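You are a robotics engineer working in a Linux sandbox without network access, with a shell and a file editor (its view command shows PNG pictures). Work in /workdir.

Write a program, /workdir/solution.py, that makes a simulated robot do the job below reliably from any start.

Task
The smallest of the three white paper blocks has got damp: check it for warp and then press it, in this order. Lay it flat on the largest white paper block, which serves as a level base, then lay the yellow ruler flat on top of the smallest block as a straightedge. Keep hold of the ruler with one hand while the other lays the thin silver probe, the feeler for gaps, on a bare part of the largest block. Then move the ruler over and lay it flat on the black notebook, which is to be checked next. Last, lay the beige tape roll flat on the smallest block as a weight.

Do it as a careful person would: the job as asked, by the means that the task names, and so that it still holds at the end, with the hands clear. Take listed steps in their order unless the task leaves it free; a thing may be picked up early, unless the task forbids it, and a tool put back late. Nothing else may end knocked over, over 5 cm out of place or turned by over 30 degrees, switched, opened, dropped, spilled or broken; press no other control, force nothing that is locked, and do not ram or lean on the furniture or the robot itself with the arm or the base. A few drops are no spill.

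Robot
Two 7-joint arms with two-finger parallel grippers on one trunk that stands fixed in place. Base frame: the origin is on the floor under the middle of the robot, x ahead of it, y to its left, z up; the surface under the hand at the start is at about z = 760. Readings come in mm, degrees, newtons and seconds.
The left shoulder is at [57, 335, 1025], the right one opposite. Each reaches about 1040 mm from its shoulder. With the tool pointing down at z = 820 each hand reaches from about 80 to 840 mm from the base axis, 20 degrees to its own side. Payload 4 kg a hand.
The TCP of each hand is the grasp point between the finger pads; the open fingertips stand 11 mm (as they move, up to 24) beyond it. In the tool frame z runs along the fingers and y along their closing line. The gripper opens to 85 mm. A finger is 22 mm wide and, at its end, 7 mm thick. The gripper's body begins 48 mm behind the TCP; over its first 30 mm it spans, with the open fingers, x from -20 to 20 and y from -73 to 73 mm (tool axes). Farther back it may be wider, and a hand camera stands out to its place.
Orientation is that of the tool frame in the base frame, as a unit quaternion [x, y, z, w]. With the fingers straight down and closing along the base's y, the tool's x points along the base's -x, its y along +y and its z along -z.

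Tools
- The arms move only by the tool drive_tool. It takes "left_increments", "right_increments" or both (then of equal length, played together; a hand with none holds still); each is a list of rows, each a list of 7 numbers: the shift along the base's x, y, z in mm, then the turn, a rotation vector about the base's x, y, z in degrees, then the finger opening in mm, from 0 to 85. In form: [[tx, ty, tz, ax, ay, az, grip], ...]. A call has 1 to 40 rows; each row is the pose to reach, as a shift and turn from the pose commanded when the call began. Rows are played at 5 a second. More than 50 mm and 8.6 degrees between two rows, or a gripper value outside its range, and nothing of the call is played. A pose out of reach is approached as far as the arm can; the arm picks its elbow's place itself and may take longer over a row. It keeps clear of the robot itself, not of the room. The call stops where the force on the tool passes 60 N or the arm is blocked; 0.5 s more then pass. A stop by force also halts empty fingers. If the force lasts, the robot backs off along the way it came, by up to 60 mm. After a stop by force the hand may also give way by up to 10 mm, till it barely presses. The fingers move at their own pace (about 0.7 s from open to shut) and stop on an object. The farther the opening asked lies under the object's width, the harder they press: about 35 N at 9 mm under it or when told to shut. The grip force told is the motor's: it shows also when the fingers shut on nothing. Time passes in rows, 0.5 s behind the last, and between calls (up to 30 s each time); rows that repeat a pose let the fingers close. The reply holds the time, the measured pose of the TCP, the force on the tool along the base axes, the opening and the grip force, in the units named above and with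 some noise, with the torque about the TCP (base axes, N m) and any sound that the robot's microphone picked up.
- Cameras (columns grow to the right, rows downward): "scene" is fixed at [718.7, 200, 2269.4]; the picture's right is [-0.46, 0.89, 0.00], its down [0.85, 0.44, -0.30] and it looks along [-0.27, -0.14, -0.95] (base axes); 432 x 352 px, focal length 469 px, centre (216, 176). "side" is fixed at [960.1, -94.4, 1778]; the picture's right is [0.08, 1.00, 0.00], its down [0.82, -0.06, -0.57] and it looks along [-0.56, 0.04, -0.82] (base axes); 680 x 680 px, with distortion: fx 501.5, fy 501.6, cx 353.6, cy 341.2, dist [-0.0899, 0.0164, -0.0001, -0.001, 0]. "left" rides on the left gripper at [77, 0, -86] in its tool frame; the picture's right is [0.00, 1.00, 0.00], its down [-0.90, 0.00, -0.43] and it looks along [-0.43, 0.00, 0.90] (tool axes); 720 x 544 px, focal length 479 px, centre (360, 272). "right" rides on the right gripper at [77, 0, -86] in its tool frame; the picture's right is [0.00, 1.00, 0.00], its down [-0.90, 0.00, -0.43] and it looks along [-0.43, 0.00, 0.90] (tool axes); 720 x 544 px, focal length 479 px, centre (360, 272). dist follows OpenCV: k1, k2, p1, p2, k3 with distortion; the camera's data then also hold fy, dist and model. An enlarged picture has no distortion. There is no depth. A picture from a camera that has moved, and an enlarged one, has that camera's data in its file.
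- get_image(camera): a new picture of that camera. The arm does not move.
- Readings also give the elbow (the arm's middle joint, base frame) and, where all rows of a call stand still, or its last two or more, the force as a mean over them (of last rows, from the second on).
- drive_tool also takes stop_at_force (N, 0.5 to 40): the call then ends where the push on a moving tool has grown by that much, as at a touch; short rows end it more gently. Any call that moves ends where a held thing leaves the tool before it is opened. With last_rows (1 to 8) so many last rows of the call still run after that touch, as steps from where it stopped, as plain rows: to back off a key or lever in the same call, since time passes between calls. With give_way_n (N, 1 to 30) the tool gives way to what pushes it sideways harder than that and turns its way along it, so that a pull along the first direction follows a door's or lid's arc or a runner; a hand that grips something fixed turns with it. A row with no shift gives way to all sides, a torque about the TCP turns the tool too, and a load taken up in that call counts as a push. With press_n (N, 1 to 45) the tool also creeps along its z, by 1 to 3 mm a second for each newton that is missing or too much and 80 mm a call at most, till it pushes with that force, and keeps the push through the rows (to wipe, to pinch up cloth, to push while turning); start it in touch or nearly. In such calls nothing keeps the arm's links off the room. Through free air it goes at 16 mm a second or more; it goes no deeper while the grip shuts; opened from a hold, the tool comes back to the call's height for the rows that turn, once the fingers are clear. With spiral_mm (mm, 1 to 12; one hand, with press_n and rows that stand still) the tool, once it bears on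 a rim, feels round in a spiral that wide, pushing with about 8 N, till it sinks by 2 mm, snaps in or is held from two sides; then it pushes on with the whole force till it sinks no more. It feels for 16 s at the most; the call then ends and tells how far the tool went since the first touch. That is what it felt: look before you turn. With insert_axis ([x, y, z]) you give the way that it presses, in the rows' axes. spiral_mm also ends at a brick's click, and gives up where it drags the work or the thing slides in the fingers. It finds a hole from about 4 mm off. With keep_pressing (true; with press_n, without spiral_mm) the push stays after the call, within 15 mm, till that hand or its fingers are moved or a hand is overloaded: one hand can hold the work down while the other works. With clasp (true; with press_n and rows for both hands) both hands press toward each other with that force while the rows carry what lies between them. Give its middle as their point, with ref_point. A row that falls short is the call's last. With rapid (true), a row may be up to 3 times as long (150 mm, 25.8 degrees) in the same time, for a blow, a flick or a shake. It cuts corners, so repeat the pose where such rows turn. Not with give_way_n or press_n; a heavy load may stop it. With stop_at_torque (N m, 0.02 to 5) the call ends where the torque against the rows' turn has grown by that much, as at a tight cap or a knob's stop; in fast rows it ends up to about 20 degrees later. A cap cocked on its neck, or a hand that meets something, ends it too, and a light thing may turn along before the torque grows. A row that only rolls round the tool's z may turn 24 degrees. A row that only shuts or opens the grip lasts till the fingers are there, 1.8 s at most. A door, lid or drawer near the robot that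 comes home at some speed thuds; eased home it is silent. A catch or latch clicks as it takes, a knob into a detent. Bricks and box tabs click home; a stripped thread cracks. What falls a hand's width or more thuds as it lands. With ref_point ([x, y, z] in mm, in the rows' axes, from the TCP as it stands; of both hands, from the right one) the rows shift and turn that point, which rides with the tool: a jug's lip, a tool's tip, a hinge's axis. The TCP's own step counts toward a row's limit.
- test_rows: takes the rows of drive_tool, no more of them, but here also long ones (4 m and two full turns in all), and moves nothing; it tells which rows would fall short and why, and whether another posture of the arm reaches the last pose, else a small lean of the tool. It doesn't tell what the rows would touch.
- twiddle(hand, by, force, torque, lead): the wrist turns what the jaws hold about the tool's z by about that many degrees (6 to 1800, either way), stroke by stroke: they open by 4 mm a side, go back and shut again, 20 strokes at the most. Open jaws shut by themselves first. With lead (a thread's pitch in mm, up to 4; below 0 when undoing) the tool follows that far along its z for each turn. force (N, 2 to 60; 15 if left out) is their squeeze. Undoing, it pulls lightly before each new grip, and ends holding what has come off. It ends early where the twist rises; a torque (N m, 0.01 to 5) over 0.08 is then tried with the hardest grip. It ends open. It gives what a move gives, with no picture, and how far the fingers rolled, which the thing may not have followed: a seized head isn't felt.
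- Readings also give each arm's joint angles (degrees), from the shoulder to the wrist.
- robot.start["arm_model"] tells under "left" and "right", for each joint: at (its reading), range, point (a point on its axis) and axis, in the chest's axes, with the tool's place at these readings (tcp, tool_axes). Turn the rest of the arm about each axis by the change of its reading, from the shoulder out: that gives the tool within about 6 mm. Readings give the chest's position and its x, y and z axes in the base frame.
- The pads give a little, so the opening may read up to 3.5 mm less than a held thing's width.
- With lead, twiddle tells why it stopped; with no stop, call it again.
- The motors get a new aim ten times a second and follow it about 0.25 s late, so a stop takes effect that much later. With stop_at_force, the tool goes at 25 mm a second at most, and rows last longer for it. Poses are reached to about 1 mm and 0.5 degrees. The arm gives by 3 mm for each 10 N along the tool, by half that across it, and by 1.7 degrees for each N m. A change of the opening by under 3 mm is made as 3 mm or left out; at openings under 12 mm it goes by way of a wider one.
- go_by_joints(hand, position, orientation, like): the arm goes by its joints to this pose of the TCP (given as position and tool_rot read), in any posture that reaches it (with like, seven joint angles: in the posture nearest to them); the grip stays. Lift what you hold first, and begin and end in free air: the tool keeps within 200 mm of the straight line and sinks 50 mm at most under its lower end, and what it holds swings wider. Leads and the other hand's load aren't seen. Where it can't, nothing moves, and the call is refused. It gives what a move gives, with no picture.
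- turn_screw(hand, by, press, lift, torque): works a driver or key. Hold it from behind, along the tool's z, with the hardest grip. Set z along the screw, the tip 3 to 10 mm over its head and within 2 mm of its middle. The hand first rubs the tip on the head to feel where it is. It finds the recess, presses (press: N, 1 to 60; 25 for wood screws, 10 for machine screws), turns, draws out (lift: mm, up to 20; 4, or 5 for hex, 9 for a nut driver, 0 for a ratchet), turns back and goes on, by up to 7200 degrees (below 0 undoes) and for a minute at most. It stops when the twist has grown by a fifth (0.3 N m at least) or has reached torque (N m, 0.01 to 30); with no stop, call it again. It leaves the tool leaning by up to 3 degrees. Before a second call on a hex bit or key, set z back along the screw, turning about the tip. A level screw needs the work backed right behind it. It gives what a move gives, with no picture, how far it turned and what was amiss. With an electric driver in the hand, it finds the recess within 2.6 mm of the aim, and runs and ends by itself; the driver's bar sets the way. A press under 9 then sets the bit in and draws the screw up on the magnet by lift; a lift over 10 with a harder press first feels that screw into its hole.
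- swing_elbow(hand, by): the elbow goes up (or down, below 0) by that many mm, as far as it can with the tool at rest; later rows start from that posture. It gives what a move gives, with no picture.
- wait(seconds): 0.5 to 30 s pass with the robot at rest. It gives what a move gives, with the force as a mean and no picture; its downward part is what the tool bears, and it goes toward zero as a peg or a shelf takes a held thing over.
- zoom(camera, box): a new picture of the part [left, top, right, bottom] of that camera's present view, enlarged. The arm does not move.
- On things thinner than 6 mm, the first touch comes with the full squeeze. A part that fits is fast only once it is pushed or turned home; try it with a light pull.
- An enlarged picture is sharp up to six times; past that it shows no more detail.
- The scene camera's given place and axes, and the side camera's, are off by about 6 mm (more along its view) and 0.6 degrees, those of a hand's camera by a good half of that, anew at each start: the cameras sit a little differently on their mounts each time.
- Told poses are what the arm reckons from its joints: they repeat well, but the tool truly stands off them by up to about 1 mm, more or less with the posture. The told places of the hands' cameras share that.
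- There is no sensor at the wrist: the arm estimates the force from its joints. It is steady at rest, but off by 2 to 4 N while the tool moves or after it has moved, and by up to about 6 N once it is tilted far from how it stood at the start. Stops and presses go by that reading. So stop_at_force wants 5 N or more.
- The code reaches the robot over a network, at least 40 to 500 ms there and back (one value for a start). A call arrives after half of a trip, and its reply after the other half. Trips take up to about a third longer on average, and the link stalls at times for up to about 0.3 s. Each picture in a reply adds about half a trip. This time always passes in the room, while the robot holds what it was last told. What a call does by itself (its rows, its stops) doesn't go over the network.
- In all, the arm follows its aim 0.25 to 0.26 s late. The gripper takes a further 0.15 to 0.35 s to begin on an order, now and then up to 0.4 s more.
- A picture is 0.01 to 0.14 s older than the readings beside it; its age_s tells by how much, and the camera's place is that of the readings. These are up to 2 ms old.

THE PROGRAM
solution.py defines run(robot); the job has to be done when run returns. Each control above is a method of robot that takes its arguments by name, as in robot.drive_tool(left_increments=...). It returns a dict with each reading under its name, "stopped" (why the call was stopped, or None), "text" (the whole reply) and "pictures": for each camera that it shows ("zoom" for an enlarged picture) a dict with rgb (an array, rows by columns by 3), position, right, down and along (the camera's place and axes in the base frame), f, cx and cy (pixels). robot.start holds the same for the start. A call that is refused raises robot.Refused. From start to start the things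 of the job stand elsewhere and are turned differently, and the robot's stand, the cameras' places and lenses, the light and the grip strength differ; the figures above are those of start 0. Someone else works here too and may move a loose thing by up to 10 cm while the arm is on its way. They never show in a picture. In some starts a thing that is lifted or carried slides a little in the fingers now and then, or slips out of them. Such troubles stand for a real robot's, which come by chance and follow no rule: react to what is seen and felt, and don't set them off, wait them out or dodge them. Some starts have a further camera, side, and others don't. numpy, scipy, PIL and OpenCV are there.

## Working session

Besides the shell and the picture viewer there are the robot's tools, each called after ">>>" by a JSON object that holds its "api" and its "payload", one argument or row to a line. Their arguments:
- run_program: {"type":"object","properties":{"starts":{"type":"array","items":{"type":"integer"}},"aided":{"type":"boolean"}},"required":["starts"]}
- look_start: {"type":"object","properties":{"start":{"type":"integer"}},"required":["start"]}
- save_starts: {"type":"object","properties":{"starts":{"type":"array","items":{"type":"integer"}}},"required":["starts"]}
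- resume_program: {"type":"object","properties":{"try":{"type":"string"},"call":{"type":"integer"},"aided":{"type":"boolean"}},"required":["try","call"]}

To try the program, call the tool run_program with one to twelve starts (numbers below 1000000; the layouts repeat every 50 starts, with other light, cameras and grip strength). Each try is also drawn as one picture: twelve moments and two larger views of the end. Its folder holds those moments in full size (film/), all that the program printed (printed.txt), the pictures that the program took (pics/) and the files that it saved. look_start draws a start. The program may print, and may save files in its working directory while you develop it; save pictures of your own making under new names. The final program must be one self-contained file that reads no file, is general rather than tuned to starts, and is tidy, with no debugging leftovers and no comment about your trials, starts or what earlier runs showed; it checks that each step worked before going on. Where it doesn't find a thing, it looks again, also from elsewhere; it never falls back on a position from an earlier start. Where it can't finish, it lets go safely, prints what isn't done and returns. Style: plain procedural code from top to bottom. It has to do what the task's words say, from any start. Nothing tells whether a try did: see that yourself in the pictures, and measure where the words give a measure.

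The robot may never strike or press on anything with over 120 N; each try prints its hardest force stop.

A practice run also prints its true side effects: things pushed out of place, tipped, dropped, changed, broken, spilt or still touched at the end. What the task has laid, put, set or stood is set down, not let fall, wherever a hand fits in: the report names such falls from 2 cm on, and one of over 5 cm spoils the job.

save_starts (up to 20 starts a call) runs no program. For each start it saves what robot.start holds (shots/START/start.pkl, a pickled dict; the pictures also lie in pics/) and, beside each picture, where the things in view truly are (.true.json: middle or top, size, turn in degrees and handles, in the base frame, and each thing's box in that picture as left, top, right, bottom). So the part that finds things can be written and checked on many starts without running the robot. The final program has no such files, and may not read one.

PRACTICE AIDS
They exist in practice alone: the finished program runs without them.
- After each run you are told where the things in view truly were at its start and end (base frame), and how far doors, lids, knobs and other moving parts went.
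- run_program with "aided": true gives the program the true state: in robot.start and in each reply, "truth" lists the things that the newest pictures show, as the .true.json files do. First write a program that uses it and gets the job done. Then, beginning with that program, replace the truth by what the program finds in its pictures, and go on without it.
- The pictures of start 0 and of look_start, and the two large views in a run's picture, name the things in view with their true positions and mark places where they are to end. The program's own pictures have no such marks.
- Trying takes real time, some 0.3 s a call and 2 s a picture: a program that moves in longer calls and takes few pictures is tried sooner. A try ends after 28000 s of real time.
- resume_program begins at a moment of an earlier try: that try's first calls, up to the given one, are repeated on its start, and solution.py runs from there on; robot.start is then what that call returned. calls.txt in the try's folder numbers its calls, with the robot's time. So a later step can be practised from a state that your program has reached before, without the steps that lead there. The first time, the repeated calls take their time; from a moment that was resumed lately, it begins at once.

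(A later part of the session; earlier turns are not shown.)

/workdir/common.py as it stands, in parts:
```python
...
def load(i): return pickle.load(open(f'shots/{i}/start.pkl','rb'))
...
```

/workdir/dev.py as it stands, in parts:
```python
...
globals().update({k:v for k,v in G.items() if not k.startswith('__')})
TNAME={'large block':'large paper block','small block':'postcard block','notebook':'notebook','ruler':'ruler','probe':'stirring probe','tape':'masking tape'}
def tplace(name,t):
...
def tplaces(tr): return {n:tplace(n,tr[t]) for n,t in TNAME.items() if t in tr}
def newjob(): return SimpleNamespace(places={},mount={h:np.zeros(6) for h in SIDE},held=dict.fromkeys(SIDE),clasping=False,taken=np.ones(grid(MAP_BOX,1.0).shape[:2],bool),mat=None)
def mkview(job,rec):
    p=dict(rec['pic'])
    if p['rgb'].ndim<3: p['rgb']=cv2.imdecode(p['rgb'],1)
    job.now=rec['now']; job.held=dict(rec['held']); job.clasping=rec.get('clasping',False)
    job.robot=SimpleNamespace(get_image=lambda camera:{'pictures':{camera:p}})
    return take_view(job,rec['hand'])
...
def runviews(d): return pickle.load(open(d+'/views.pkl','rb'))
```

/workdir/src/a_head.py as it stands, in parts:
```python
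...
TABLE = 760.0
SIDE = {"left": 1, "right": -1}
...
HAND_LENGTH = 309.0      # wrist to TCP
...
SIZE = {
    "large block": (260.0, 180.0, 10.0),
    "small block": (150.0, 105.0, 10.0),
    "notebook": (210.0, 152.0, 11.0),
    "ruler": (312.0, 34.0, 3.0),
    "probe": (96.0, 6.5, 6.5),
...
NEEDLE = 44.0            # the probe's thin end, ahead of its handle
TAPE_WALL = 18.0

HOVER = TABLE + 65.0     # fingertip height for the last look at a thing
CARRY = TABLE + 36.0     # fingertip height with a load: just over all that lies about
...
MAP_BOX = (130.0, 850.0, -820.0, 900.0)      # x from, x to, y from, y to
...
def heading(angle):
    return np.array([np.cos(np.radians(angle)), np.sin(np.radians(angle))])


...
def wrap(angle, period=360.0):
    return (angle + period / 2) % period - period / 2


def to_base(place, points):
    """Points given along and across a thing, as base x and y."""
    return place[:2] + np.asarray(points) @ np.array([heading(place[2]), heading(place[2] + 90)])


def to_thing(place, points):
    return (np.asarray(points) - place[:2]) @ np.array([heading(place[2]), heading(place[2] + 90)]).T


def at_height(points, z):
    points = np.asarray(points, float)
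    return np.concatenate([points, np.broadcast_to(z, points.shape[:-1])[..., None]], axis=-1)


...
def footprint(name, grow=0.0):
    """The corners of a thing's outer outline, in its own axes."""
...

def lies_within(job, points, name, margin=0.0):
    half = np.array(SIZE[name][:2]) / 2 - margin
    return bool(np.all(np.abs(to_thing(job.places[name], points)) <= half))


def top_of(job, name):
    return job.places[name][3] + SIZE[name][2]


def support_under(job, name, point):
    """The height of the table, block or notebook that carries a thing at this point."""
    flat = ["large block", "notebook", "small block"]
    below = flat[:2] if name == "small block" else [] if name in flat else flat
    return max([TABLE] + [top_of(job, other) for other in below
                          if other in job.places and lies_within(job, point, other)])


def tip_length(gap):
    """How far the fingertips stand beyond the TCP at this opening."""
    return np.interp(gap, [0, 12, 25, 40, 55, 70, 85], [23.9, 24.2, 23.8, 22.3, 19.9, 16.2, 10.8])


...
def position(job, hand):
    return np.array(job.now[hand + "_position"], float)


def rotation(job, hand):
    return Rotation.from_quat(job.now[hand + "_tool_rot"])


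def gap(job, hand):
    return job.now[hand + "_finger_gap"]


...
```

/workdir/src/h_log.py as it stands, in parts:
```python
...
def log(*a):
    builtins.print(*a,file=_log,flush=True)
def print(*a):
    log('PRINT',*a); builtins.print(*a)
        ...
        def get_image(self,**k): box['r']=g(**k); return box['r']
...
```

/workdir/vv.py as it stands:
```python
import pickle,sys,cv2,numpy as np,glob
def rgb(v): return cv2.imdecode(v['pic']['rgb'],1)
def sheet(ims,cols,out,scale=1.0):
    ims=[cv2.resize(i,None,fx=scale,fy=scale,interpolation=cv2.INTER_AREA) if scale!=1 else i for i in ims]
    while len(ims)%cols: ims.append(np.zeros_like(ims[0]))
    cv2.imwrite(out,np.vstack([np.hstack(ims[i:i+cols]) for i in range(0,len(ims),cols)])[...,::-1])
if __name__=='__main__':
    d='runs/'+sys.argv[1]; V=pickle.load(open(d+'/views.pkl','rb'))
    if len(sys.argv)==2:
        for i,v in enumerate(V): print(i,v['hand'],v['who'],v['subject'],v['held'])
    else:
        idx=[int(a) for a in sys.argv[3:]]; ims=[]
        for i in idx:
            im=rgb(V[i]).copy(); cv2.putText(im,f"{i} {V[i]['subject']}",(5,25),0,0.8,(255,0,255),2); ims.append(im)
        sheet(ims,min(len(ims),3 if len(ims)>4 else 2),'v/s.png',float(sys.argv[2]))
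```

View /workdir/v/s.png

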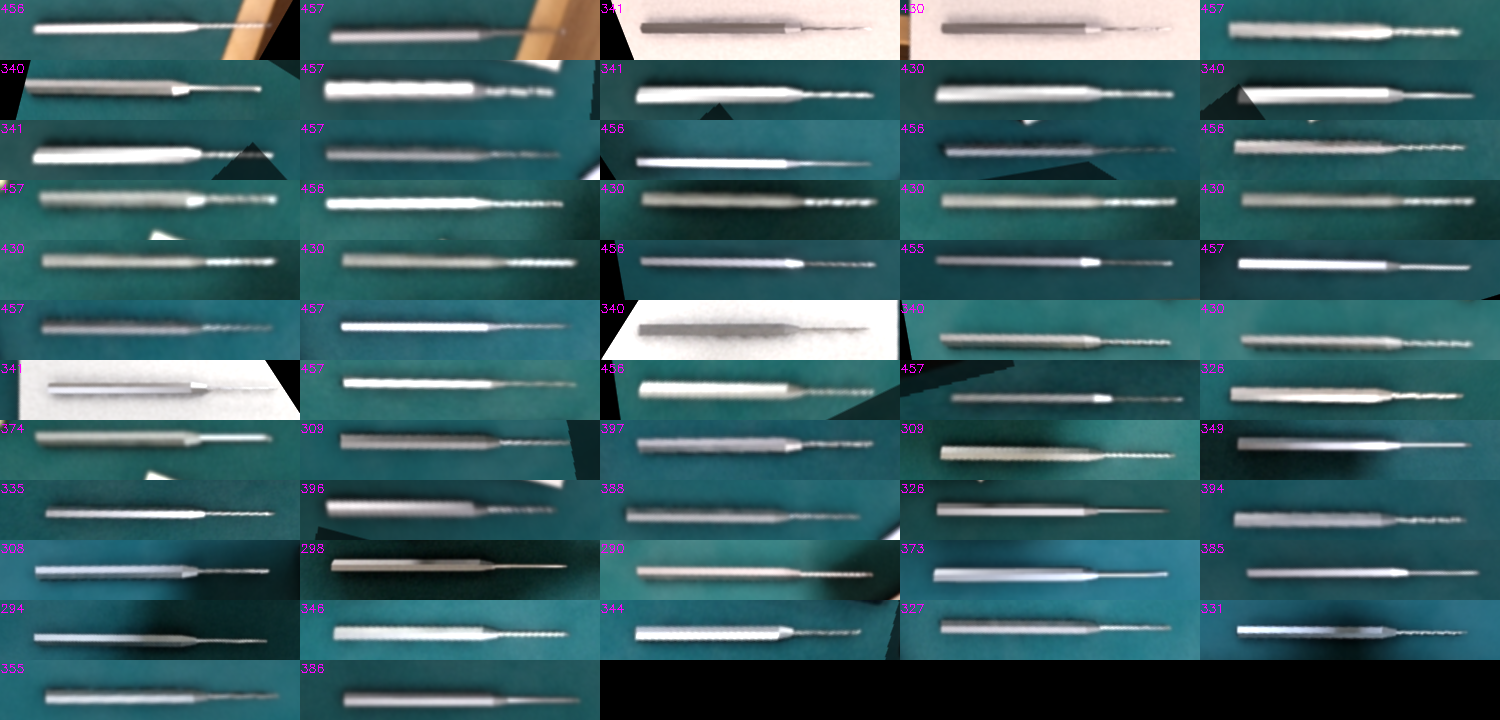

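```bash
cd /workdir && cat > src/b_sight.py <<'EOF'


# ---------------------------------------------------------------- pictures

def camera_frame(view):
    """The camera's place and axes, after its measured mounting error."""
    turn = Rotation.from_rotvec(view.mount[3:], degrees=True).as_matrix()
    return view.origin + view.mount[:3] @ view.axes, turn.T @ view.axes


def project(view, points):
    origin, axes = camera_frame(view)
    seen = (np.asarray(points, float) - origin) @ axes.T
    return view.centre + view.focal * seen[..., :2] / np.maximum(seen[..., 2:], 1.0)


def unproject(view, pixels, z):
    """Base x and y of pixels that show points at height z."""
    origin, axes = camera_frame(view)
    rays = at_height((pixels - view.centre) / view.focal, 1.0) @ axes
    return origin[:2] + rays[:, :2] * ((z - origin[2]) / rays[:, 2])[:, None]


def blank_out(mask, view, points):
    pixels = np.clip(project(view, points), -5000, 5000).astype(np.int32)
    cv2.fillConvexPoly(mask, cv2.convexHull(pixels), 0.0)


def box_corners(x, y, z):
    return np.stack(np.meshgrid(x, y, z), axis=-1).reshape(-1, 3).astype(float)


def hide_robot(job, view):
    """Mark the parts of a picture that fingers, loads and the other arm may cover."""
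    for hand in SIDE:
        tcp, tool = position(job, hand), rotation(job, hand)
        inner, tip = gap(job, hand) / 2 - 5.0, tip_length(gap(job, hand))
        parts = []
        for side in (-1, 1):
            parts.append(box_corners([-17, 18], side * np.array([inner, inner + 25]), [tip - 50, tip + 2]))
            parts.append(box_corners([-20, 20], side * np.array([inner, 78]), [-60, tip - 42]))
        if job.held[hand] in ("ruler", "probe"):
            half = SIZE[job.held[hand]][1] / 2 + 5.0
            parts.append(box_corners([-170, 120], [-half, half], [tip - 6, tip]))
        if hand != view.hand:
            parts.append(box_corners([-55, 95], [-60, 60], [-HAND_LENGTH - 50, -60]))
        for part in parts:
            blank_out(view.clear, view, tcp + tool.apply(part))
    for name in {"small block", "tape"} & set(job.held.values()):
        blank_out(view.clear, view, solid(name, job.places[name], grow=5.0))


def take_view(job, hand):
    picture = job.robot.get_image(camera=hand)["pictures"][hand]
    rgb = cv2.GaussianBlur(np.asarray(picture["rgb"], np.float32), (0, 0), 0.8)
    view = SimpleNamespace(
        hand=hand, rgb=rgb, clear=np.ones(rgb.shape[:2], np.float32), mount=job.mount[hand],
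        origin=np.array(picture["position"], float), focal=picture["f"],
        axes=np.array([picture["right"], picture["down"], picture["along"]], float),
        centre=np.array([picture["cx"], picture["cy"]]) - 0.5, likeness={})
    hide_robot(job, view)
    return view


def sample(image, pixels):
    return cv2.remap(image, pixels.astype(np.float32), None, cv2.INTER_LINEAR)


def grid(box, cell):
    x, y = np.arange(box[0], box[1], cell), np.arange(box[2], box[3], cell)
    return np.stack(np.meshgrid(x, y, indexing="ij"), axis=-1)


def ramp(value, zero, one):
    return np.clip((value - zero) / (one - zero), 0.0, 1.0)


def matness(rgb):
    """How much each pixel looks like the teal desk mat, lit or in shadow."""
    red, green, blue = np.moveaxis(rgb, -1, 0)
    return ramp((np.minimum(green, blue * 1.3) - red) / (green + red + 12.0), 0.1, 0.22)


# ------------------------------------------------------- the map of the desk

def map_cells(points):
    """Columns and rows of base points in the desk's map, which has a cell a millimetre."""
    return (np.asarray(points) - [MAP_BOX[0], MAP_BOX[2]])[..., ::-1]


def paint(cells, name, place, value, grow=0.0):
    corners = map_cells(to_base(place, footprint(name, grow)))
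    cv2.fillConvexPoly(cells, np.round(corners).astype(np.int32), value)
    if name == "tape" and value:
        centre = np.round(map_cells(place[:2])).astype(int).tolist()
        cv2.circle(cells, centre, int(SIZE[name][0] / 2 - TAPE_WALL), 0, -1)


def update_map(job, views):
    """Note where the views show clutter: whatever is neither mat nor one of the job's things."""
    cells = at_height(grid(MAP_BOX, 1.0), TABLE + 2.0)
    shown, bare = np.zeros((2, *job.clutter.shape), bool)
    for view in views:
        clear = view.clear.copy()
        for name, place in job.places.items():
            blank_out(clear, view, solid(name, place, grow=3.0))
        pixels = project(view, cells)
        in_view = sample(clear, pixels) > 0.99
        shown |= in_view
        bare |= in_view & (sample(matness(view.rgb), pixels) > 0.5)
    job.clutter[shown] = ~bare[shown]
    for name, place in job.places.items():
        paint(job.clutter, name, place, 0, grow=4.0)
    if job.mat is None:
        bare = cv2.morphologyEx(bare.astype(np.uint8), cv2.MORPH_OPEN, np.ones((15, 15), np.uint8))
        mat = cv2.fillConvexPoly(np.zeros_like(bare), cv2.convexHull(cv2.findNonZero(bare)), 1)
        job.mat = cv2.erode(mat, np.ones((9, 9), np.uint8))


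def room_around(job, name, z):
    """Each map cell's distance from the nearest thing, the named one aside, that stands higher than z."""
    taken = cv2.morphologyEx(job.clutter & job.mat, cv2.MORPH_OPEN, np.ones((3, 3), np.uint8))
    for other, place in job.places.items():
        if other != name and other not in job.held.values() and top_of(job, other) > z + 1.0:
            paint(taken, other, place, 1)
    return cv2.distanceTransform(1 - taken, cv2.DIST_L2, 5) - cv2.distanceTransform(taken, cv2.DIST_L2, 5)


def clearance(room, points):
    columns, rows = np.round(map_cells(points)).astype(int).T
    return room[np.clip(rows, 0, room.shape[0] - 1), np.clip(columns, 0, room.shape[1] - 1)].min()
EOF
cat > src/c_find.py <<'EOF'


# ------------------------------------------------------- recognising things

def likeness(view, name):
    """A picture that is high on the named thing and drops at its rim. One unit is a faint edge."""
    kind = name.split()[-1]
    if kind not in view.likeness:
        red, green, blue = np.moveaxis(view.rgb, -1, 0)
        darkest, brightest = view.rgb.min(axis=-1), view.rgb.max(axis=-1)
        if kind == "block":
            value = np.log(np.maximum(darkest, 60.0)) / 0.015
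        elif kind == "ruler":
            value = 8.0 * ramp((np.minimum(red, green) - blue) / (red + green + blue + 30.0), 0.05, 0.2)
        elif kind == "tape":
            value = np.clip(np.log((red + 10.0) / (blue + 10.0)), -0.3, 1.0) / 0.04
        elif kind == "notebook":
            value = 5.0 * ramp((brightest - darkest) / (brightest + 12.0), 0.42, 0.15) * ramp(brightest, 150.0, 100.0)
        else:
            size = 2 * int(11.0 * view.focal / (view.origin[2] - TABLE)) + 1
            ground = cv2.medianBlur(view.rgb.astype(np.uint8), size)
            value = 6.0 * np.tanh(np.abs(np.log((view.rgb + 25.0) / (ground + 25.5))).max(axis=-1) / 0.4)
        view.likeness[kind] = value.astype(np.float32)
    return view.likeness[kind]


def rim(name):
    """Points round a thing's outline and their outward normals, in its own axes."""
    u, v = SIZE[name][0] / 2, SIZE[name][1] / 2
    if name == "tape":
        normals = heading(np.arange(0.0, 360.0, 6.0)).T
        return np.vstack([u * normals, (u - TAPE_WALL) * normals[::2]]), np.vstack([normals, -normals[::2]])
    lines = []
    for side in (-1, 1):
        if name == "probe":
            lines += [((4 - u, side * v), (u - 12, side * v), (0, side)),
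                      ((u + 6, side), (u + NEEDLE - 5, side), (0, side)), ((-u, -1), (-u, 1), (-1, 0))]
        else:
            lines += [((6 - u, side * v), (u - 6, side * v), (0, side)), ((side * u, 6 - v), (side * u, v - 6), (side, 0))]
    points = [np.linspace(start, end, int(np.linalg.norm(np.subtract(end, start)) / 5) + 2) for start, end, _ in lines]
    normals = [np.tile(line[2], (len(part), 1)) for line, part in zip(lines, points)]
    return np.vstack(points), np.vstack(normals).astype(float)


def outline_height(name):
    return SIZE[name][2] / (2 if name in ("probe", "tape", "ruler") else 1)


def find_edges(view, name, place, reach):
    """Look across each point of the rim for the edge that lies within reach of it."""
    points, normals = rim(name)
    points, normals = to_base(place, points), to_base(place, normals) - place[:2]
    z = np.full(len(points), place[3] + outline_height(name))
    if name == "tape":
        z = place[3] + SIZE[name][2] * (np.sum(normals * (view.origin[:2] - points), axis=1) < 0.0)
    offsets = np.arange(-reach - 2.0, reach + 2.1, 0.5)
    lattice = (points[:, None, None] + offsets[:, None, None] * normals[:, None, None]
               + np.linspace(-4.0, 4.0, 7)[:, None] * (normals @ [[0, 1], [-1, 0]])[:, None, None])
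    pixels = project(view, at_height(lattice, z[:, None, None])).reshape(len(points), -1, 2)
    profile = sample(likeness(view, name), pixels).reshape(lattice.shape[:3]).mean(axis=2)
    drop = (profile[:, :-4] + profile[:, 1:-3] - profile[:, 3:-1] - profile[:, 4:])[:, 1:-1] / 2
    offsets = offsets[3:-3]
    appeal = np.log1p(np.maximum(drop, 0.0)) * np.exp(-0.5 * (offsets / reach) ** 2)
    peak = np.pad((drop[:, 1:-1] > drop[:, :-2]) & (drop[:, 1:-1] >= drop[:, 2:]), ((0, 0), (1, 1)))
    best = np.clip(np.argmax(appeal * peak, axis=1), 1, len(offsets) - 2)
    before, top, after = (drop[np.arange(len(points)), best + step] for step in (-1, 0, 1))
    offset = offsets[best] + np.clip(0.25 * (after - before) / np.maximum(2 * top - before - after, 1e-6), -0.3, 0.3)
    shown = sample(view.clear, pixels).min(axis=1) > 0.99
    found = shown & (top > 0.8) & peak.any(axis=1)
    return SimpleNamespace(view=view, name=name, shown=shown, found=found, offset=offset, z=z[found],
                           pixels=project(view, at_height(points + offset[:, None] * normals, z))[found],
                           points=rim(name)[0][found], normals=rim(name)[1][found])


def misfit(edges, place):
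    """How far each edge that was found lies outside the rim of a thing at this place."""
    seen = to_thing(place, unproject(edges.view, edges.pixels, edges.z))
    return np.sum((seen - edges.points) * edges.normals, axis=1)


def fit_place(job, name, views, guess, reaches=(8.0, 4.0, 3.0)):
    """Settle a guess on the edges in the views. Also gives the shares of the rim that are seen and that agree."""
    place = np.array(guess, float)
    for reach in reaches:
        place[3] = support_under(job, name, place[:2])
        edges = [find_edges(view, name, place, reach) for view in views]

        def residuals(change):
            moved = place + [*change, 0.0]
            return np.concatenate([misfit(part, moved) for part in edges] + [0.3 * change])

        place[:3] += least_squares(residuals, np.zeros(3), loss="cauchy", f_scale=reach / 4, max_nfev=30).x
        place[2] = guess[2] if name == "tape" else place[2]
    edges = [find_edges(view, name, place, 4.0) for view in views]
    shown = np.array([part.shown for part in edges])
    agree = np.array([part.found & (np.abs(part.offset) < SLACK.get(name, 1.5)) for part in edges])
    return place, shown.any(axis=0).mean(), agree.sum() / max(shown.sum(), 1)


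def contrast(image, shown, blur):
    """Where an image stands above or under its surroundings, from -1 to 1."""
    around = cv2.GaussianBlur(image * shown, (0, 0), blur) / (cv2.GaussianBlur(shown, (0, 0), blur) + 1e-6)
    return np.tanh(image - around) * shown


def template(name, angle, cell, blur):
    """The contrast that the thing alone would give, turned by angle."""
    length, width, _ = SIZE[name]
    size = cell * np.ceil((np.abs(to_base(np.array([0, 0, angle]), footprint(name))).max(axis=0) / cell + 2 * blur))
    u, v = np.moveaxis(to_thing(np.array([0, 0, angle]), grid((-size[0], size[0] + 0.1, -size[1], size[1] + 0.1), cell)), -1, 0)
    outside = np.maximum(np.abs(u) - length / 2, np.abs(v) - width / 2)
    if name == "tape":
        outside = np.abs(np.hypot(u, v) - (width - TAPE_WALL) / 2) - TAPE_WALL / 2
    if name == "probe":
        outside = np.minimum(outside, np.maximum(np.abs(u - (length + NEEDLE) / 2) - NEEDLE / 2, np.abs(v) - 1.0))
    inside = ramp(outside, cell / 2, -cell / 2).astype(np.float32)
    return inside - cv2.GaussianBlur(inside, (0, 0), blur)


def likely_places(job, name, views, box, count):
    """The places in a box where the views, laid flat on the desk, look most like the thing."""
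    cell, blur = (1.5, 3.0) if name == "probe" else (2.0, 2.5)
    cells = grid(box, cell)
    z = job.places[name][3] if name in job.places else TABLE
    pixels = [project(view, at_height(cells, z + outline_height(name))) for view in views]
    shown = [(sample(view.clear, part) > 0.99).astype(np.float32) for view, part in zip(views, pixels)]
    picture = sum(contrast(sample(likeness(view, name), part), mask, blur) for view, part, mask in zip(views, pixels, shown))
    picture, seen = picture / np.maximum(sum(shown), 1.0), np.minimum(sum(shown), 1.0)
    angles = np.arange(0.0, {"tape": 1.0, "probe": 360.0}.get(name, 180.0), np.round(500.0 / max(SIZE[name][0], 170.0), 1))
    best, best_angle = np.full((2, *cells.shape[:2]), -1.0)
    for angle in angles:
        kernel = template(name, angle, cell, blur)
        weight = cv2.filter2D(seen, -1, np.abs(kernel), borderType=cv2.BORDER_CONSTANT) + 0.4 * np.abs(kernel).sum()
        score = cv2.filter2D(picture, -1, kernel, borderType=cv2.BORDER_CONSTANT) / weight
        best_angle[score > best] = angle
        best = np.maximum(best, score)
    places = []
    for _ in range(count):
        top = np.unravel_index(np.argmax(best), best.shape)
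        places.append(np.array([*cells[top], best_angle[top], z]))
        best[np.linalg.norm(cells - cells[top], axis=-1) < 20.0] = -1.0
    return places


def recognise(job, name, views, near=None):
    """Search the views for a thing, near a point or all over the desk, and note its place."""
    span = SIZE[name][0] / 2 + 190.0
    box = MAP_BOX if near is None else (near[0] - span, near[0] + span, near[1] - span, near[1] + span)
    fits = [fit_place(job, name, views, guess) for guess in likely_places(job, name, views, box, 5)]
    place, seen, agree = max(fits, key=lambda fit: fit[2] * min(fit[1], 0.8))
    job.last_fit = (seen, agree, sorted(round(f[2] * min(f[1], 0.8), 2) for f in fits))
    if agree < 0.72 or seen * agree < 0.58:
        return False
    job.places[name] = place
    return True


def confirm(job, name, views):
    """Whether the views, which may show only part of a thing, bear out its place. Refines that place."""
    place, seen, agree = fit_place(job, name, views, job.places[name])
    job.last_fit = (seen, agree)
    if agree < 0.65 or seen < 0.15:
        return False
    job.places[name] = place
    return True


def calibrate(job, views):
    """Measure how each hand's camera sits on its mount, from things that are seen from several sides."""
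    names = ["large block", "small block", "ruler", "tape"]
    places = np.array([likely_places(job, name, views, MAP_BOX, 1)[0] for name in names])
    spread = np.tile([3.5, 3.5, 3.5, 0.35, 0.35, 0.35], 2)

    def residuals(values, edges):
        job.mount["left"][:], job.mount["right"][:] = values[:6], values[6:12]
        moved = places + at_height(values[12:].reshape(-1, 3), 0.0)
        misfits = [misfit(part, moved[names.index(part.name)]) for part in edges]
        return np.concatenate(misfits + [values[:12] / spread, 0.1 * values[12:]])

    for reach in (14.0, 8.0, 4.0, 3.0):
        edges = [find_edges(view, name, place, reach) for name, place in zip(names, places) for view in views]
        start = np.concatenate([job.mount["left"], job.mount["right"], np.zeros(3 * len(names))])
        values = least_squares(residuals, start, args=(edges,), loss="cauchy", f_scale=reach / 3, max_nfev=20).x
        residuals(values, edges)
        places[:, :3] += values[12:].reshape(-1, 3)
EOF
python3 - <<'EOF'
import re
s=open('/workdir/src/a_head.py').read()
s=s.replace('''def lies_within(''','''def solid(name, place, grow=0.0):
    """The corners of a thing's body in the base frame."""
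    corners = to_base(place, footprint(name, grow))
    return np.vstack([at_height(corners, place[3]), at_height(corners, place[3] + SIZE[name][2])])


def lies_within(''')
s=s.replace('TAPE_WALL = 18.0\n','TAPE_WALL = 18.0\nSLACK = {"notebook": 3.0, "tape": 2.0}      # how far a soft or ragged rim may stray from its outline\n')
s=s.replace('"notebook": (210.0, 152.0, 11.0)','"notebook": (210.0, 152.0, 12.5)')
open('/workdir/src/a_head.py','w').write(s)
s=open('/workdir/dev.py').read()
s=s.replace("taken=np.ones(grid(MAP_BOX,1.0).shape[:2],bool)","clutter=np.ones(grid(MAP_BOX,1.0).shape[:2],np.uint8)")
s=s.replace("    job.robot=Simple","    job.places={**job.places,**{n:tplaces(rec['truth'])[n] for n in job.held.values() if n}}\n    job.robot=Simple")
open('/workdir/dev.py','w').write(s)
EOF
cat > t_survey.py <<'EOF'
import sys
from dev import *
from multiprocessing import Pool
cv2.setNumThreads(1)
def err(n,p,t):
    e=p-t; e[2]=0 if n=='tape' else wrap(e[2],360 if n=='probe' else 180); return np.round(e[:3],1).tolist()
def one(d):
    R=runviews(d); job=newjob(); ns=sum(1 for r in R[:8] if r['who'][-1]=='survey'); V=[mkview(job,r) for r in R[:ns]]
    t0=time.process_time(); calibrate(job,V); t1=time.process_time()
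    T=tplaces(R[ns-1]['truth']); out=[f"{d} L{np.round(job.mount['left'],1)} R{np.round(job.mount['right'],1)} cal {t1-t0:.1f}s"]
    for n in SIZE:
        ok=recognise(job,n,V); f=job.last_fit
        out.append(f"   {n:12s}{ok} seen {f[0]:.2f} agree {f[1]:.2f} 2nd {f[2][-2]} {err(n,job.places[n],T[n]) if ok and n in T else ''}")
    out[0]+=f' rec {time.process_time()-t1:.1f}s'
    pickle.dump((job.mount,job.places),open(d+'/cal.pkl','wb'))
    return '\n'.join(out)
if __name__=='__main__':
    with Pool(os.cpu_count()) as p:
        for o in p.map(one,sorted(glob.glob('runs/'+sys.argv[1]))): print(o)
EOF
nproc; time python3 t_survey.py '00[67]*'
```

```text
2
runs/006_start0 L[ 0.7  5.7 -2.6  0.6 -0.   0. ] R[ 0.   1.3  6.1  0.6 -0.2 -0.4] cal 16.9s rec 13.4s
   large block True seen 1.00 agree 1.00 2nd 0.55 [-0.0, 0.7, 0.4]
   small block True seen 1.00 agree 0.88 2nd 0.5 [0.8, 0.9, 0.0]
   notebook    False seen 0.99 agree 0.69 2nd 0.35 
   ruler       True seen 1.00 agree 0.91 2nd 0.67 [-0.2, -0.2, 0.1]
   probe       False seen 1.00 agree 0.64 2nd 0.5 
   tape        True seen 1.00 agree 0.84 2nd 0.14 [2.6, 0.6, 0.0]
runs/007_start1 L[ 3.4  3.4  4.2  0.4  0.1 -0.1] R[ 5.9  7.3  3.9  0.8 -0.   0.2] cal 16.3s rec 13.4s
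   large block True seen 1.00 agree 0.90 2nd 0.56 [-0.5, 0.4, -0.2]
   small block False seen 1.00 agree 0.71 2nd 0.55 
   notebook    True seen 1.00 agree 0.75 2nd 0.37 [-3.6, -2.6, -0.3]
   ruler       True seen 1.00 agree 0.96 2nd 0.7 [-0.7, 1.1, -0.0]
   probe       True seen 1.00 agree 0.75 2nd 0.57 [106.5, 479.8, -90.5]
   tape        True seen 1.00 agree 0.96 2nd 0.77 [0.1, 0.7, 0.0]
runs/007_start10 L[ 3.1  4.8  3.7  0.8 -1.  -0. ] R[2.  8.  7.9 1.1 0.1 0.1] cal 17.3s rec 13.3s
   large block True seen 1.00 agree 1.00 2nd 0.51 [-0.8, 0.9, -0.1]
   small block True seen 1.00 agree 0.99 2nd 0.52 [0.7, 0.6, 0.3]
   notebook    False seen 1.00 agree 0.64 2nd 0.29 
   ruler       True seen 1.00 agree 0.81 2nd 0.58 [-0.7, -1.6, -0.3]
   probe       False seen 0.91 agree 0.65 2nd 0.51 
   tape        True seen 1.00 agree 0.79 2nd 0.12 [0.9, 0.1, 0.0]
runs/007_start11 L[ 2.9  4.7  1.4  0.7 -0.6  0.1] R[-4.5  0.5  8.8  0.  -0.2  0.4] cal 16.3s rec 13.4s
   large block True seen 1.00 agree 0.99 2nd 0.51 [-0.5, -1.1, 0.2]
   small block True seen 1.00 agree 1.00 2nd 0.55 [-0.4, 0.1, 0.3]
   notebook    True seen 1.00 agree 0.76 2nd 0.38 [2.4, -5.2, -0.3]
   ruler       True seen 1.00 agree 0.80 2nd 0.6 [-0.2, -3.0, -0.4]
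   probe       True seen 1.00 agree 0.90 2nd 0.6 [-0.1, 0.0, 0.2]
   tape        True seen 1.00 agree 0.96 2nd 0.76 [-0.3, 0.6, 0.0]
runs/007_start15 L[ 2.6  0.9 -1.5  0.3  0.1 -0.2] R[-1.4  2.1  5.2  0.1 -0.1 -0.1] cal 15.4s rec 13.6s
   large block True seen 1.00 agree 1.00 2nd 0.44 [0.3, -0.8, -0.1]
   small block True seen 1.00 agree 1.00 2nd 0.5 [0.6, -0.2, 0.2]
   notebook    True seen 0.91 agree 0.91 2nd 0.53 [-2.4, -3.3, -0.2]
   ruler       True seen 1.00 agree 1.00 2nd 0.7 [-0.4, -1.6, 0.1]
   probe       True seen 1.00 agree 0.84 2nd 0.61 [1.0, 1.2, -0.5]
   tape        True seen 1.00 agree 0.92 2nd 0.11 [0.4, 0.4, 0.0]
runs/007_start2 L[ 3.8  3.3  2.3  0.7 -0.6 -0.1] R[-7.9  1.3  6.   1.   0.7  0.2] cal 9.1s rec 13.2s
   large block True seen 1.00 agree 0.92 2nd 0.51 [-1.0, 0.6, 0.4]
   small block True seen 1.00 agree 0.93 2nd 0.37 [0.2, -0.4, -0.2]
   notebook    True seen 1.00 agree 0.76 2nd 0.48 [0.7, -4.5, -0.3]
   ruler       False seen 1.00 agree 0.70 2nd 0.5 
   probe       False seen 0.71 agree 0.78 2nd 0.51 
   tape        True seen 1.00 agree 0.86 2nd 0.69 [1.3, 1.0, 0.0]
runs/007_start20 L[-1.1  1.2  1.8  0.7  0.2 -0. ] R[ 0.4 -3.8 -0.4 -0.  -0.2  0.1] cal 15.0s rec 13.7s
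   large block True seen 1.00 agree 1.00 2nd 0.45 [-0.9, 1.1, 0.1]
   small block True seen 1.00 agree 1.00 2nd 0.49 [0.0, 1.3, 0.3]
   notebook    True seen 1.00 agree 0.83 2nd 0.45 [-1.0, -1.8, -0.3]
   ruler       True seen 1.00 agree 0.91 2nd 0.68 [-0.8, 0.4, 0.3]
   probe       True seen 1.00 agree 0.93 2nd 0.61 [0.8, -0.3, 0.7]
   tape        True seen 1.00 agree 0.95 2nd 0.08 [0.3, 1.8, 0.0]
runs/007_start23 L[ 1.9  5.7 -0.6  0.9 -0.1 -0.2] R[-5.6  7.5 -0.3  0.9  0.8 -0.1] cal 9.4s rec 12.7s
   large block True seen 1.00 agree 0.90 2nd 0.43 [-1.8, -0.2, -0.1]
   small block True seen 1.00 agree 0.98 2nd 0.45 [-0.8, -1.0, 0.5]
   notebook    False seen 1.00 agree 0.64 2nd 0.43 
   ruler       True seen 1.00 agree 0.81 2nd 0.61 [-2.7, -2.2, 0.0]
   probe       True seen 1.00 agree 0.78 2nd 0.49 [-0.1, -0.7, -0.3]
   tape        True seen 1.00 agree 0.98 2nd 0.13 [-0.5, -0.1, 0.0]
runs/007_start3 L[-18.6   1.   29.3   0.3   2.5  -3.7] R[-1.4  0.  -2.8 -0.6  0.2  0.1] cal 11.3s rec 12.8s
   large block False seen 0.73 agree 0.64 2nd 0.46 
   small block True seen 1.00 agree 0.80 2nd 0.47 [-2.1, 1.0, 0.6]
   notebook    False seen 0.47 agree 0.61 2nd 0.29 
   ruler       True seen 1.00 agree 0.95 2nd 0.72 [0.5, 0.0, 4.1]
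   probe       True seen 1.00 agree 0.88 2nd 0.61 [0.1, -0.2, 1.1]
   tape        True seen 1.00 agree 0.97 2nd 0.22 [-1.5, 1.2, 0.0]
runs/007_start6 L[ 0.9  3.5 -1.3  0.7 -0.  -0. ] R[ 1.5 -3.6  2.7  0.2  0.1  0.3] cal 7.4s rec 13.5s
   large block True seen 1.00 agree 1.00 2nd 0.47 [-1.2, 0.2, -0.6]
   small block True seen 1.00 agree 0.97 2nd 0.48 [-1.5, 0.5, 0.4]
   notebook    True seen 1.00 agree 0.85 2nd 0.39 [1.3, -2.6, 0.2]
   ruler       False seen 1.00 agree 0.66 2nd 0.46 
   probe       True seen 0.75 agree 0.90 2nd 0.57 [189.0, 611.2, 167.7]
   tape        True seen 1.00 agree 0.97 2nd 0.08 [-1.9, 0.6, 0.0]
runs/007_start8 L[ 8.4 26.6  2.   3.6 -0.9  0.6] R[ 3.1 10.3 -4.8  0.6  0.2  0.1] cal 11.3s rec 13.0s
   large block True seen 1.00 agree 0.85 2nd 0.38 [0.1, 0.3, 0.0]
   small block True seen 1.00 agree 0.92 2nd 0.46 [-0.3, 0.8, -0.4]
   notebook    True seen 1.00 agree 0.78 2nd 0.46 [-2.2, -0.1, -0.3]
   ruler       False seen 1.00 agree 0.68 2nd 0.49 
   probe       True seen 1.00 agree 0.99 2nd 0.56 [1.3, 0.8, 0.3]
   tape        True seen 1.00 agree 0.97 2nd 0.16 [0.7, 0.8, 0.0]
real	2m36.738s
user	4m51.966s
sys	0m0.766s
```

```bash
cd /workdir && cat > t_bundle.py <<'EOF'
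import sys
from dev import *
cv2.setNumThreads(1)
def one(d,mode):
    R=runviews(d); job=newjob(); names=['large block','small block','ruler','tape']
    T=tplaces(R[5]['truth']); places=np.array([T[n] for n in names]); places[:,3]=760
    pairs=[]
    for i,r in enumerate(R):
        P=tplaces(r['truth']); v=None
        for n in names:
            if n in P and np.abs(P[n]-T[n])[[0,1,3]].max()<0.6 and n not in r['held'].values() and (i<6 or r['subject']==n) and not (n=='large block' and i>7):
                v=v or mkview(job,r); v.i=i; v.f0=v.focal; v.c0=v.centre.copy(); pairs.append((v,n))
    def res(x,edges,split=False):
        job.mount['left'][:],job.mount['right'][:]=x[:6],x[6:12]
        ex=x[24:]
        mv=places+at_height(x[12:24].reshape(-1,3),0.0); out=[]
        for e in edges:
            h=int(e.view.hand=='right'); px=e.pixels
            q=(px-e.view.c0)/e.view.f0
            if 'f' in mode: q=q*(1+ex[h]/100)
            if 'k' in mode: q=q*(1+ex[2+h]/100*(q**2).sum(1,keepdims=True))
            w=unproject(e.view,q*e.view.f0+e.view.c0,e.z+(ex[8+names.index(e.name)] if 'z' in mode else 0))
            m=np.sum((to_thing(mv[names.index(e.name)],w)-e.points)*e.normals,1)
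            if 'b' in mode: m=m-ex[4+names.index(e.name)]*(e.view.origin[2]-760)/479
            out.append(m)
        if split: return out
        return np.concatenate(out+[x[:12]/np.tile([3.5]*3+[.35]*3,2),0.1*x[12:24],0.3*ex])
    x=np.zeros(36)
    for reach in (12,6,3):
        edges=[find_edges(v,n,places[names.index(n)],reach) for v,n in pairs]; edges=[e for e in edges if len(e.z)>5]
        x[12:24]=0; x=least_squares(res,x,args=(edges,),loss='cauchy',f_scale=reach/3,max_nfev=15).x
        o=res(x,edges,True); places[:,:3]+=x[12:24].reshape(-1,3)
    print(d,mode,'L',np.round(x[:6],1),'R',np.round(x[6:12],1),'mad',round(np.median(np.abs(np.concatenate(o))),2),'\n    f',np.round(x[24:26],2),'k',np.round(x[26:28],2),'b',np.round(x[28:32],2),'z',np.round(x[32:],1))
    if 'v' in mode: print('    ',*[f"{e.view.i}{e.name[0]}:{np.median(m):.1f}/{np.median(np.abs(m)):.1f}" for e,m in zip(edges,o)])
for d in ['runs/007_start1','runs/007_start6','runs/007_start23']:
    for mode in ['v','bz','fkbzv']: one(d,mode)
EOF
time python3 t_bundle.py; python3 -c "
from dev import *
for d in ['runs/007_start1','runs/007_start6']:
  for r in runviews(d)[:3]: print({k:v for k,v in r['pic'].items() if k!='rgb'})"
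```

```text
runs/007_start1 v L [ 3.  -1.3  3.1 -0.1  0.1 -0. ] R [4.9 3.8 3.7 0.4 0.1 0.2] mad 0.46 
    f [0. 0.] k [0. 0.] b [0. 0. 0. 0.] z [0. 0. 0. 0.]
     0l:0.3/0.3 0s:1.2/1.2 0r:0.8/0.8 1l:0.5/0.5 1s:1.1/1.1 1r:1.4/1.4 1t:0.7/0.7 2l:2.0/2.0 2r:0.5/0.5 3l:0.5/0.5 3s:0.8/0.8 3t:0.3/0.3 4r:0.7/0.7 5s:1.1/1.1 5t:0.4/0.5 6s:-0.3/0.3 7s:0.0/0.1 11r:0.1/0.1 19t:-0.1/0.4
runs/007_start1 bz L [ 3.5 -2.6  2.8 -0.2  0.2 -0.1] R [3.2 2.7 4.6 0.4 0.2 0.2] mad 0.23 
    f [-0.  0.] k [ 0. -0.] b [1.12 1.03 0.75 0.67] z [-3.2 -2.4 -0.7 -1.9]
runs/007_start1 fkbzv L [ 3.4 -2.7  2.6 -0.2  0.2 -0.1] R [3.2 2.6 3.9 0.4 0.2 0.2] mad 0.21 
    f [ 0.12 -0.31] k [-0.43  0.54] b [1.15 1.06 0.76 0.65] z [-3.  -2.2 -0.4 -1.9]
     0l:-0.0/0.2 0s:-0.1/0.2 0r:0.1/0.2 1l:0.1/0.4 1s:0.0/0.1 1r:0.6/0.6 1t:0.2/0.4 2l:0.2/0.3 2r:-0.2/0.3 3l:-0.3/0.3 3s:-0.0/0.2 3t:-0.1/0.4 4r:-0.0/0.1 5s:-0.1/0.1 5t:-0.1/0.3 6s:0.0/0.1 7s:0.0/0.1 11r:-0.1/0.2 19t:0.2/0.3
runs/007_start6 v L [ 0.2 -2.1 -1.7  0.  -0.  -0. ] R [ 2.9 -4.5  2.2  0.  -0.   0.3] mad 0.45 
    f [0. 0.] k [0. 0.] b [0. 0. 0. 0.] z [0. 0. 0. 0.]
     0l:0.4/0.4 0s:0.7/0.7 0r:0.6/0.6 1l:0.3/0.3 1s:0.3/0.3 1r:2.3/2.3 1t:0.6/0.6 2l:0.4/0.4 2r:1.1/1.1 3l:0.3/0.3 3s:0.5/0.5 3t:0.4/0.6 4r:0.5/0.5 5s:0.3/0.3 5t:0.4/0.5 6s:-0.1/0.2 7s:-0.2/0.2 11r:0.2/0.3 18t:-0.6/0.6
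runs/007_start6 bz L [-1.1 -2.9 -2.  -0.1  0.1 -0. ] R [ 2.4 -5.   1.5 -0.1  0.   0.3] mad 0.17 
    f [-0. -0.] k [-0. -0.] b [0.49 0.66 1.23 0.67] z [-0.2 -0.6 -2.9  0.9]
runs/007_start6 fkbzv L [-0.8 -2.7 -3.1 -0.1  0.1 -0. ] R [ 2.3 -4.9  0.  -0.   0.   0.3] mad 0.17 
    f [-0.54 -0.46] k [0.84 0.33] b [0.5  0.65 1.21 0.58] z [-0.4 -0.3 -2.7  0.7]
     0l:0.0/0.2 0s:0.3/0.3 0r:0.1/0.1 1l:0.1/0.2 1s:-0.1/0.1 1r:0.1/0.1 1t:0.1/0.6 2l:0.0/0.1 2r:-0.1/0.2 3l:-0.1/0.1 3s:-0.1/0.1 3t:-0.0/0.5 4r:-0.0/0.2 5s:-0.1/0.2 5t:0.0/0.2 6s:0.0/0.1 7s:0.1/0.1 11r:0.2/0.2 18t:-0.1/0.3
runs/007_start23 v L [-0.6 -1.6 -2.7  0.   0.1 -0. ] R [-1.5  3.1 -1.2  0.4  0.3 -0.1] mad 0.56 
    f [0. 0.] k [0. 0.] b [0. 0. 0. 0.] z [0. 0. 0. 0.]
     0l:0.6/0.6 0s:1.5/1.5 0r:0.6/0.6 1l:0.9/0.9 1s:0.4/0.4 1t:0.2/0.5 2l:0.5/0.5 2r:0.7/0.7 3s:0.4/0.4 3t:0.2/0.6 4r:1.3/1.3 5s:0.4/0.4 5t:0.2/0.7 6s:-0.7/0.9 7s:-0.2/0.2 11r:-0.0/0.1 22t:-0.2/0.5
runs/007_start23 bz L [-2.2 -2.2 -4.1 -0.   0.3 -0.2] R [-1.9  2.7 -2.   0.3  0.3 -0. ] mad 0.25 
    f [-0.  0.] k [ 0. -0.] b [1.13 0.65 1.12 0.2 ] z [-0.7 -0.6 -1.2  1.6]
runs/007_start23 fkbzv L [-1.9 -2.2 -7.2 -0.   0.2 -0.2] R [-2.1  2.8 -3.   0.3  0.3 -0. ] mad 0.24 
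    f [-0.83 -0.34] k [0.16 0.35] b [1.07 0.64 1.09 0.17] z [-0.9 -0.2 -1.3  1.5]
     0l:0.2/0.4 0s:0.4/0.4 0r:0.0/0.1 1l:0.0/0.2 1s:-0.2/0.2 1t:0.2/0.5 2l:-0.2/0.2 2r:-0.3/0.3 3s:-0.1/0.1 3t:0.0/0.5 4r:0.2/0.2 5s:-0.1/0.1 5t:-0.0/0.4 6s:-0.0/0.1 7s:-0.0/0.1 11r:-0.0/0.2 22t:0.1/0.4
{'position': array([ 303.1,  163.8, 1216.1]), 'right': array([ 1.704e-01,  9.854e-01, -1.000e-04]), 'down': array([ 0.8902, -0.1539,  0.4287]), 'along': array([ 0.4224, -0.0732, -0.9035]), 'f': 479.0, 'cx': 360.0, 'cy': 272.0, 'age_s': 0.033}
{'position': array([ 305. , -163. , 1217.1]), 'right': array([-0.1707,  0.9853, -0.0018]), 'down': array([0.8904, 0.1551, 0.4281]), 'along': array([ 0.4221,  0.0714, -0.9038]), 'f': 479.0, 'cx': 360.0, 'cy': 272.0, 'age_s': 0.015}
{'position': array([ 479.8,  114.2, 1216.4]), 'right': array([-1.    ,  0.0079,  0.003 ]), 'down': array([0.0084, 0.9045, 0.4266]), 'along': array([ 6.000e-04,  4.266e-01, -9.045e-01]), 'f': 479.0, 'cx': 360.0, 'cy': 272.0, 'age_s': 0.02}
{'position': array([ 304.9,  163.3, 1216.2]), 'right': array([0.1741, 0.9847, 0.0032]), 'down': array([ 0.8896, -0.1587,  0.4283]), 'along': array([ 0.4223, -0.0718, -0.9036]), 'f': 479.0, 'cx': 360.0, 'cy': 272.0, 'age_s': 0.099}
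{'position': array([ 303.4, -163. , 1216.4]), 'right': array([-0.172 ,  0.9851,  0.0029]), 'down': array([0.8895, 0.1541, 0.4301]), 'along': array([ 0.4233,  0.0765, -0.9028]), 'f': 479.0, 'cx': 360.0, 'cy': 272.0, 'age_s': 0.11}
{'position': array([ 481.5,  113.7, 1216.4]), 'right': array([-1.    ,  0.0016,  0.0028]), 'down': array([0.0026, 0.9042, 0.4272]), 'along': array([-0.0018,  0.4272, -0.9042]), 'f': 479.0, 'cx': 360.0, 'cy': 272.0, 'age_s': 0.105}
real	0m16.499s
user	0m25.534s
sys	0m0.220s
```

```bash
cd /workdir && python3 - <<'EOF'
s=open('src/c_find.py').read()
s=s.replace("value = np.log(np.maximum(darkest, 60.0)) / 0.015","value = darkest / 2.5")
s=s.replace("value = 8.0 * ramp((np.minimum(red, green) - blue) / (red + green + blue + 30.0), 0.05, 0.2)","value = ((red + green) / 2 - blue) / 20.0")
s=s.replace("value = np.clip(np.log((red + 10.0) / (blue + 10.0)), -0.3, 1.0) / 0.04","value = (red - blue) / 7.0")
s=s.replace('''    if name == "tape":
        z = place[3]''','''    if name in ("tape", "ruler"):
        z = place[3]''')
open('src/c_find.py','w').write(s)
EOF
sed -i "s/for mode in \['v','bz','fkbzv'\]/for mode in ['v','bz']/; s/for d in \['runs\/007_start1',/for d in ['runs\/007_start3','runs\/007_start8','runs\/007_start1',/" t_bundle.py; python3 t_bundle.py; python3 - <<'EOF'
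from dev import *
for d in ['runs/007_start3','runs/007_start8']:
    R=runviews(d); job=newjob(); V=[mkview(job,r) for r in R[:6]]; T=tplaces(R[5]['truth'])
    for n in ["large block", "small block", "ruler", "tape"]: print(n,np.round(likely_places(job,n,V,MAP_BOX,2)).tolist(),T[n])
EOF
```

```text
runs/007_start3 v L [ 0.5 -0.8 -1.4 -0.1  0.5 -0.1] R [ 0.4  2.4 -3.  -0.5 -0.   0.3] mad 0.36 
    f [0. 0.] k [0. 0.] b [0. 0. 0. 0.] z [0. 0. 0. 0.]
     0l:0.7/0.7 0s:-0.4/0.5 0r:0.1/0.2 1l:0.8/0.8 1s:0.7/0.7 1t:0.5/0.5 2l:-0.1/0.3 2r:-0.2/0.2 3s:0.4/0.4 3t:0.4/0.5 4l:0.6/0.6 4r:-0.1/0.3 5s:0.6/0.6 5t:0.2/0.5 6s:0.0/0.4 7s:0.3/0.3 16r:0.0/0.1 33t:-0.0/0.4
runs/007_start3 bz L [-0.   1.  -2.4  0.   0.5 -0. ] R [ 1.1  3.7 -5.6 -0.4 -0.1  0.2] mad 0.18 
    f [ 0. -0.] k [ 0. -0.] b [ 0.55  0.6  -0.06  0.49] z [1.7 2.1 0.4 2.9]
runs/007_start8 v L [-0.5 -5.5  2.1 -0.1  0.1  0.3] R [ 2.2  2.1 -5.  -0.2  0.3  0.1] mad 0.33 
    f [0. 0.] k [0. 0.] b [0. 0. 0. 0.] z [0. 0. 0. 0.]
     0l:0.5/0.5 0s:0.5/0.5 0r:-0.2/0.3 1l:0.2/0.3 1s:0.4/0.4 1r:0.9/0.9 2l:0.3/0.3 2r:-0.1/0.2 3l:0.2/0.2 3s:0.5/0.5 3t:0.0/0.4 4r:-0.2/0.2 5l:0.6/0.6 5s:0.4/0.4 5t:0.3/0.3 6s:0.0/0.0
runs/007_start8 bz L [ 1.4 -3.9  1.6 -0.  -0.   0.3] R [ 3.2  2.4 -7.1 -0.3  0.2  0.1] mad 0.16 
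    f [0. 0.] k [ 0. -0.] b [ 0.68  0.75 -0.32  0.37] z [0.2 0.7 0.4 2. ]
runs/007_start1 v L [ 2.6 -2.1  2.3 -0.3  0.2 -0. ] R [4.4 3.3 3.3 0.3 0.1 0.2] mad 0.36 
    f [0. 0.] k [0. 0.] b [0. 0. 0. 0.] z [0. 0. 0. 0.]
     0l:0.4/0.4 0s:0.4/0.4 0r:-0.5/0.5 1l:0.4/0.4 1s:0.7/0.7 1r:-0.1/0.1 1t:0.6/0.6 2l:2.1/2.1 2r:0.0/0.1 3l:0.7/0.7 3s:0.5/0.5 3t:0.5/0.5 4r:-0.4/0.4 5s:0.9/0.9 5t:0.4/0.4 6s:0.0/0.1 7s:0.1/0.1 11r:-0.0/0.1 19t:-0.1/0.3
runs/007_start1 bz L [ 3.1 -2.3  2.6 -0.2  0.2 -0.1] R [3.3 2.8 4.  0.4 0.2 0.2] mad 0.18 
    f [-0.  0.] k [-0.  0.] b [ 1.04  0.73 -0.29  0.58] z [-2.7 -1.7 -0.8 -1.9]
runs/007_start6 v L [-0.2 -2.5 -2.9 -0.1  0.1 -0.1] R [ 2.8 -4.7  1.8 -0.  -0.   0.3] mad 0.34 
    f [0. 0.] k [0. 0.] b [0. 0. 0. 0.] z [0. 0. 0. 0.]
     0l:0.3/0.3 0s:0.9/0.9 0r:-0.3/0.3 1l:0.3/0.3 1s:0.2/0.3 1r:0.4/0.6 1t:0.5/0.5 2l:0.3/0.3 2r:0.3/0.3 3l:0.3/0.3 3s:0.3/0.3 3t:0.5/0.5 4r:-0.5/0.5 5s:0.5/0.5 5t:0.3/0.4 6s:0.2/0.4 7s:-0.1/0.1 11r:0.1/0.1 18t:-0.3/0.5
runs/007_start6 bz L [-1.  -3.1 -1.7 -0.1  0.1 -0. ] R [ 2.4 -5.1  1.7 -0.1 -0.   0.3] mad 0.2 
    f [-0.  0.] k [-0.  0.] b [ 0.42  0.49 -0.09  0.48] z [-0.6 -0.7 -2.5  0.2]
runs/007_start23 v L [-2.1 -2.4 -4.8 -0.1  0.2 -0.2] R [-1.5  2.9 -1.4  0.4  0.3 -0.1] mad 0.31 
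    f [0. 0.] k [0. 0.] b [0. 0. 0. 0.] z [0. 0. 0. 0.]
     0l:1.2/1.2 0s:0.4/0.4 0r:-0.4/0.4 1l:0.8/0.8 1s:0.3/0.3 1t:0.5/0.5 2l:0.4/0.4 2r:0.0/0.1 3s:0.4/0.4 3t:0.5/0.6 4r:-0.2/0.4 5s:0.3/0.3 5t:0.4/0.5 6s:-0.1/0.2 7s:-0.1/0.1 11r:0.1/0.1 22t:-0.2/0.3
runs/007_start23 bz L [-2.4 -2.3 -4.4 -0.   0.3 -0.2] R [-1.6  2.7 -2.1  0.3  0.3 -0.1] mad 0.21 
    f [-0. -0.] k [0. 0.] b [ 0.98  0.49 -0.09  0.48] z [-0.8 -0.3 -1.4  1.2]
large block [[792.0, -700.0, 89.0, 760.0], [524.0, 124.0, 154.0, 760.0]] [523. 128. 155. 760.]
small block [[760.0, 510.0, 93.0, 760.0], [778.0, -622.0, 0.0, 760.0]] [ 575. -175. -170.  760.]
ruler [[530.0, 434.0, 38.0, 760.0], [514.0, 422.0, 38.0, 760.0]] [ 527.   438.  -142.   759.6]
tape [[494.0, -340.0, 0.0, 760.0], [824.0, -490.0, 0.0, 760.0]] [ 496.  -342.   -32.   759.6]
large block [[834.0, -752.0, 0.0, 760.0], [814.0, 406.0, 4.0, 760.0]] [500. -77.  80. 760.]
small block [[536.0, -322.0, 99.0, 760.0], [778.0, -716.0, 0.0, 760.0]] [ 542. -320.  -81.  760.]
ruler [[616.0, 302.0, 90.0, 760.0], [616.0, 282.0, 90.0, 760.0]] [610.  300.  -90.  759.6]
tape [[508.0, -552.0, 0.0, 760.0], [824.0, 882.0, 0.0, 760.0]] [ 509.  -547.   176.   759.6]
```

```bash
cd /workdir && python3 - <<'EOF'
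from dev import *
import vv
ims=[]
for d in ['runs/007_start1','runs/007_start6','runs/006_start0']:
    R=runviews(d); job=newjob(); m,_=pickle.load(open(d+'/cal.pkl','rb')); job.mount=m
    V=[mkview(job,r) for r in R[:6]]; T=tplaces(R[5]['truth'])
    for g in likely_places(job,'probe',V,MAP_BOX,5):
        p,seen,agree=fit_place(job,'probe',V,g)
        row=[]
        for v in V:
            gr=grid((-90,130,-18,18),0.6).transpose(1,0,2)
            px=project(v,at_height(to_base(p,gr),p[3]+3)); c=sample(v.clear,px)
            if c[20:40].mean()<.5: continue
            row.append((np.clip(sample(v.rgb,px)*1.3,0,255)*(0.4+0.6*c[...,None])).astype(np.uint8))
        row=(row+[np.zeros((60,367,3),np.uint8)]*4)[:4]; row[0]=row[0].copy(); cv2.putText(row[0],f"{p[:2].round()} {seen:.2f} {agree:.2f}",(0,12),0,0.45,(255,0,255),1); ims+=row
vv.sheet(ims,4,'v/s.png')
EOF
```

```text
(no output)
```

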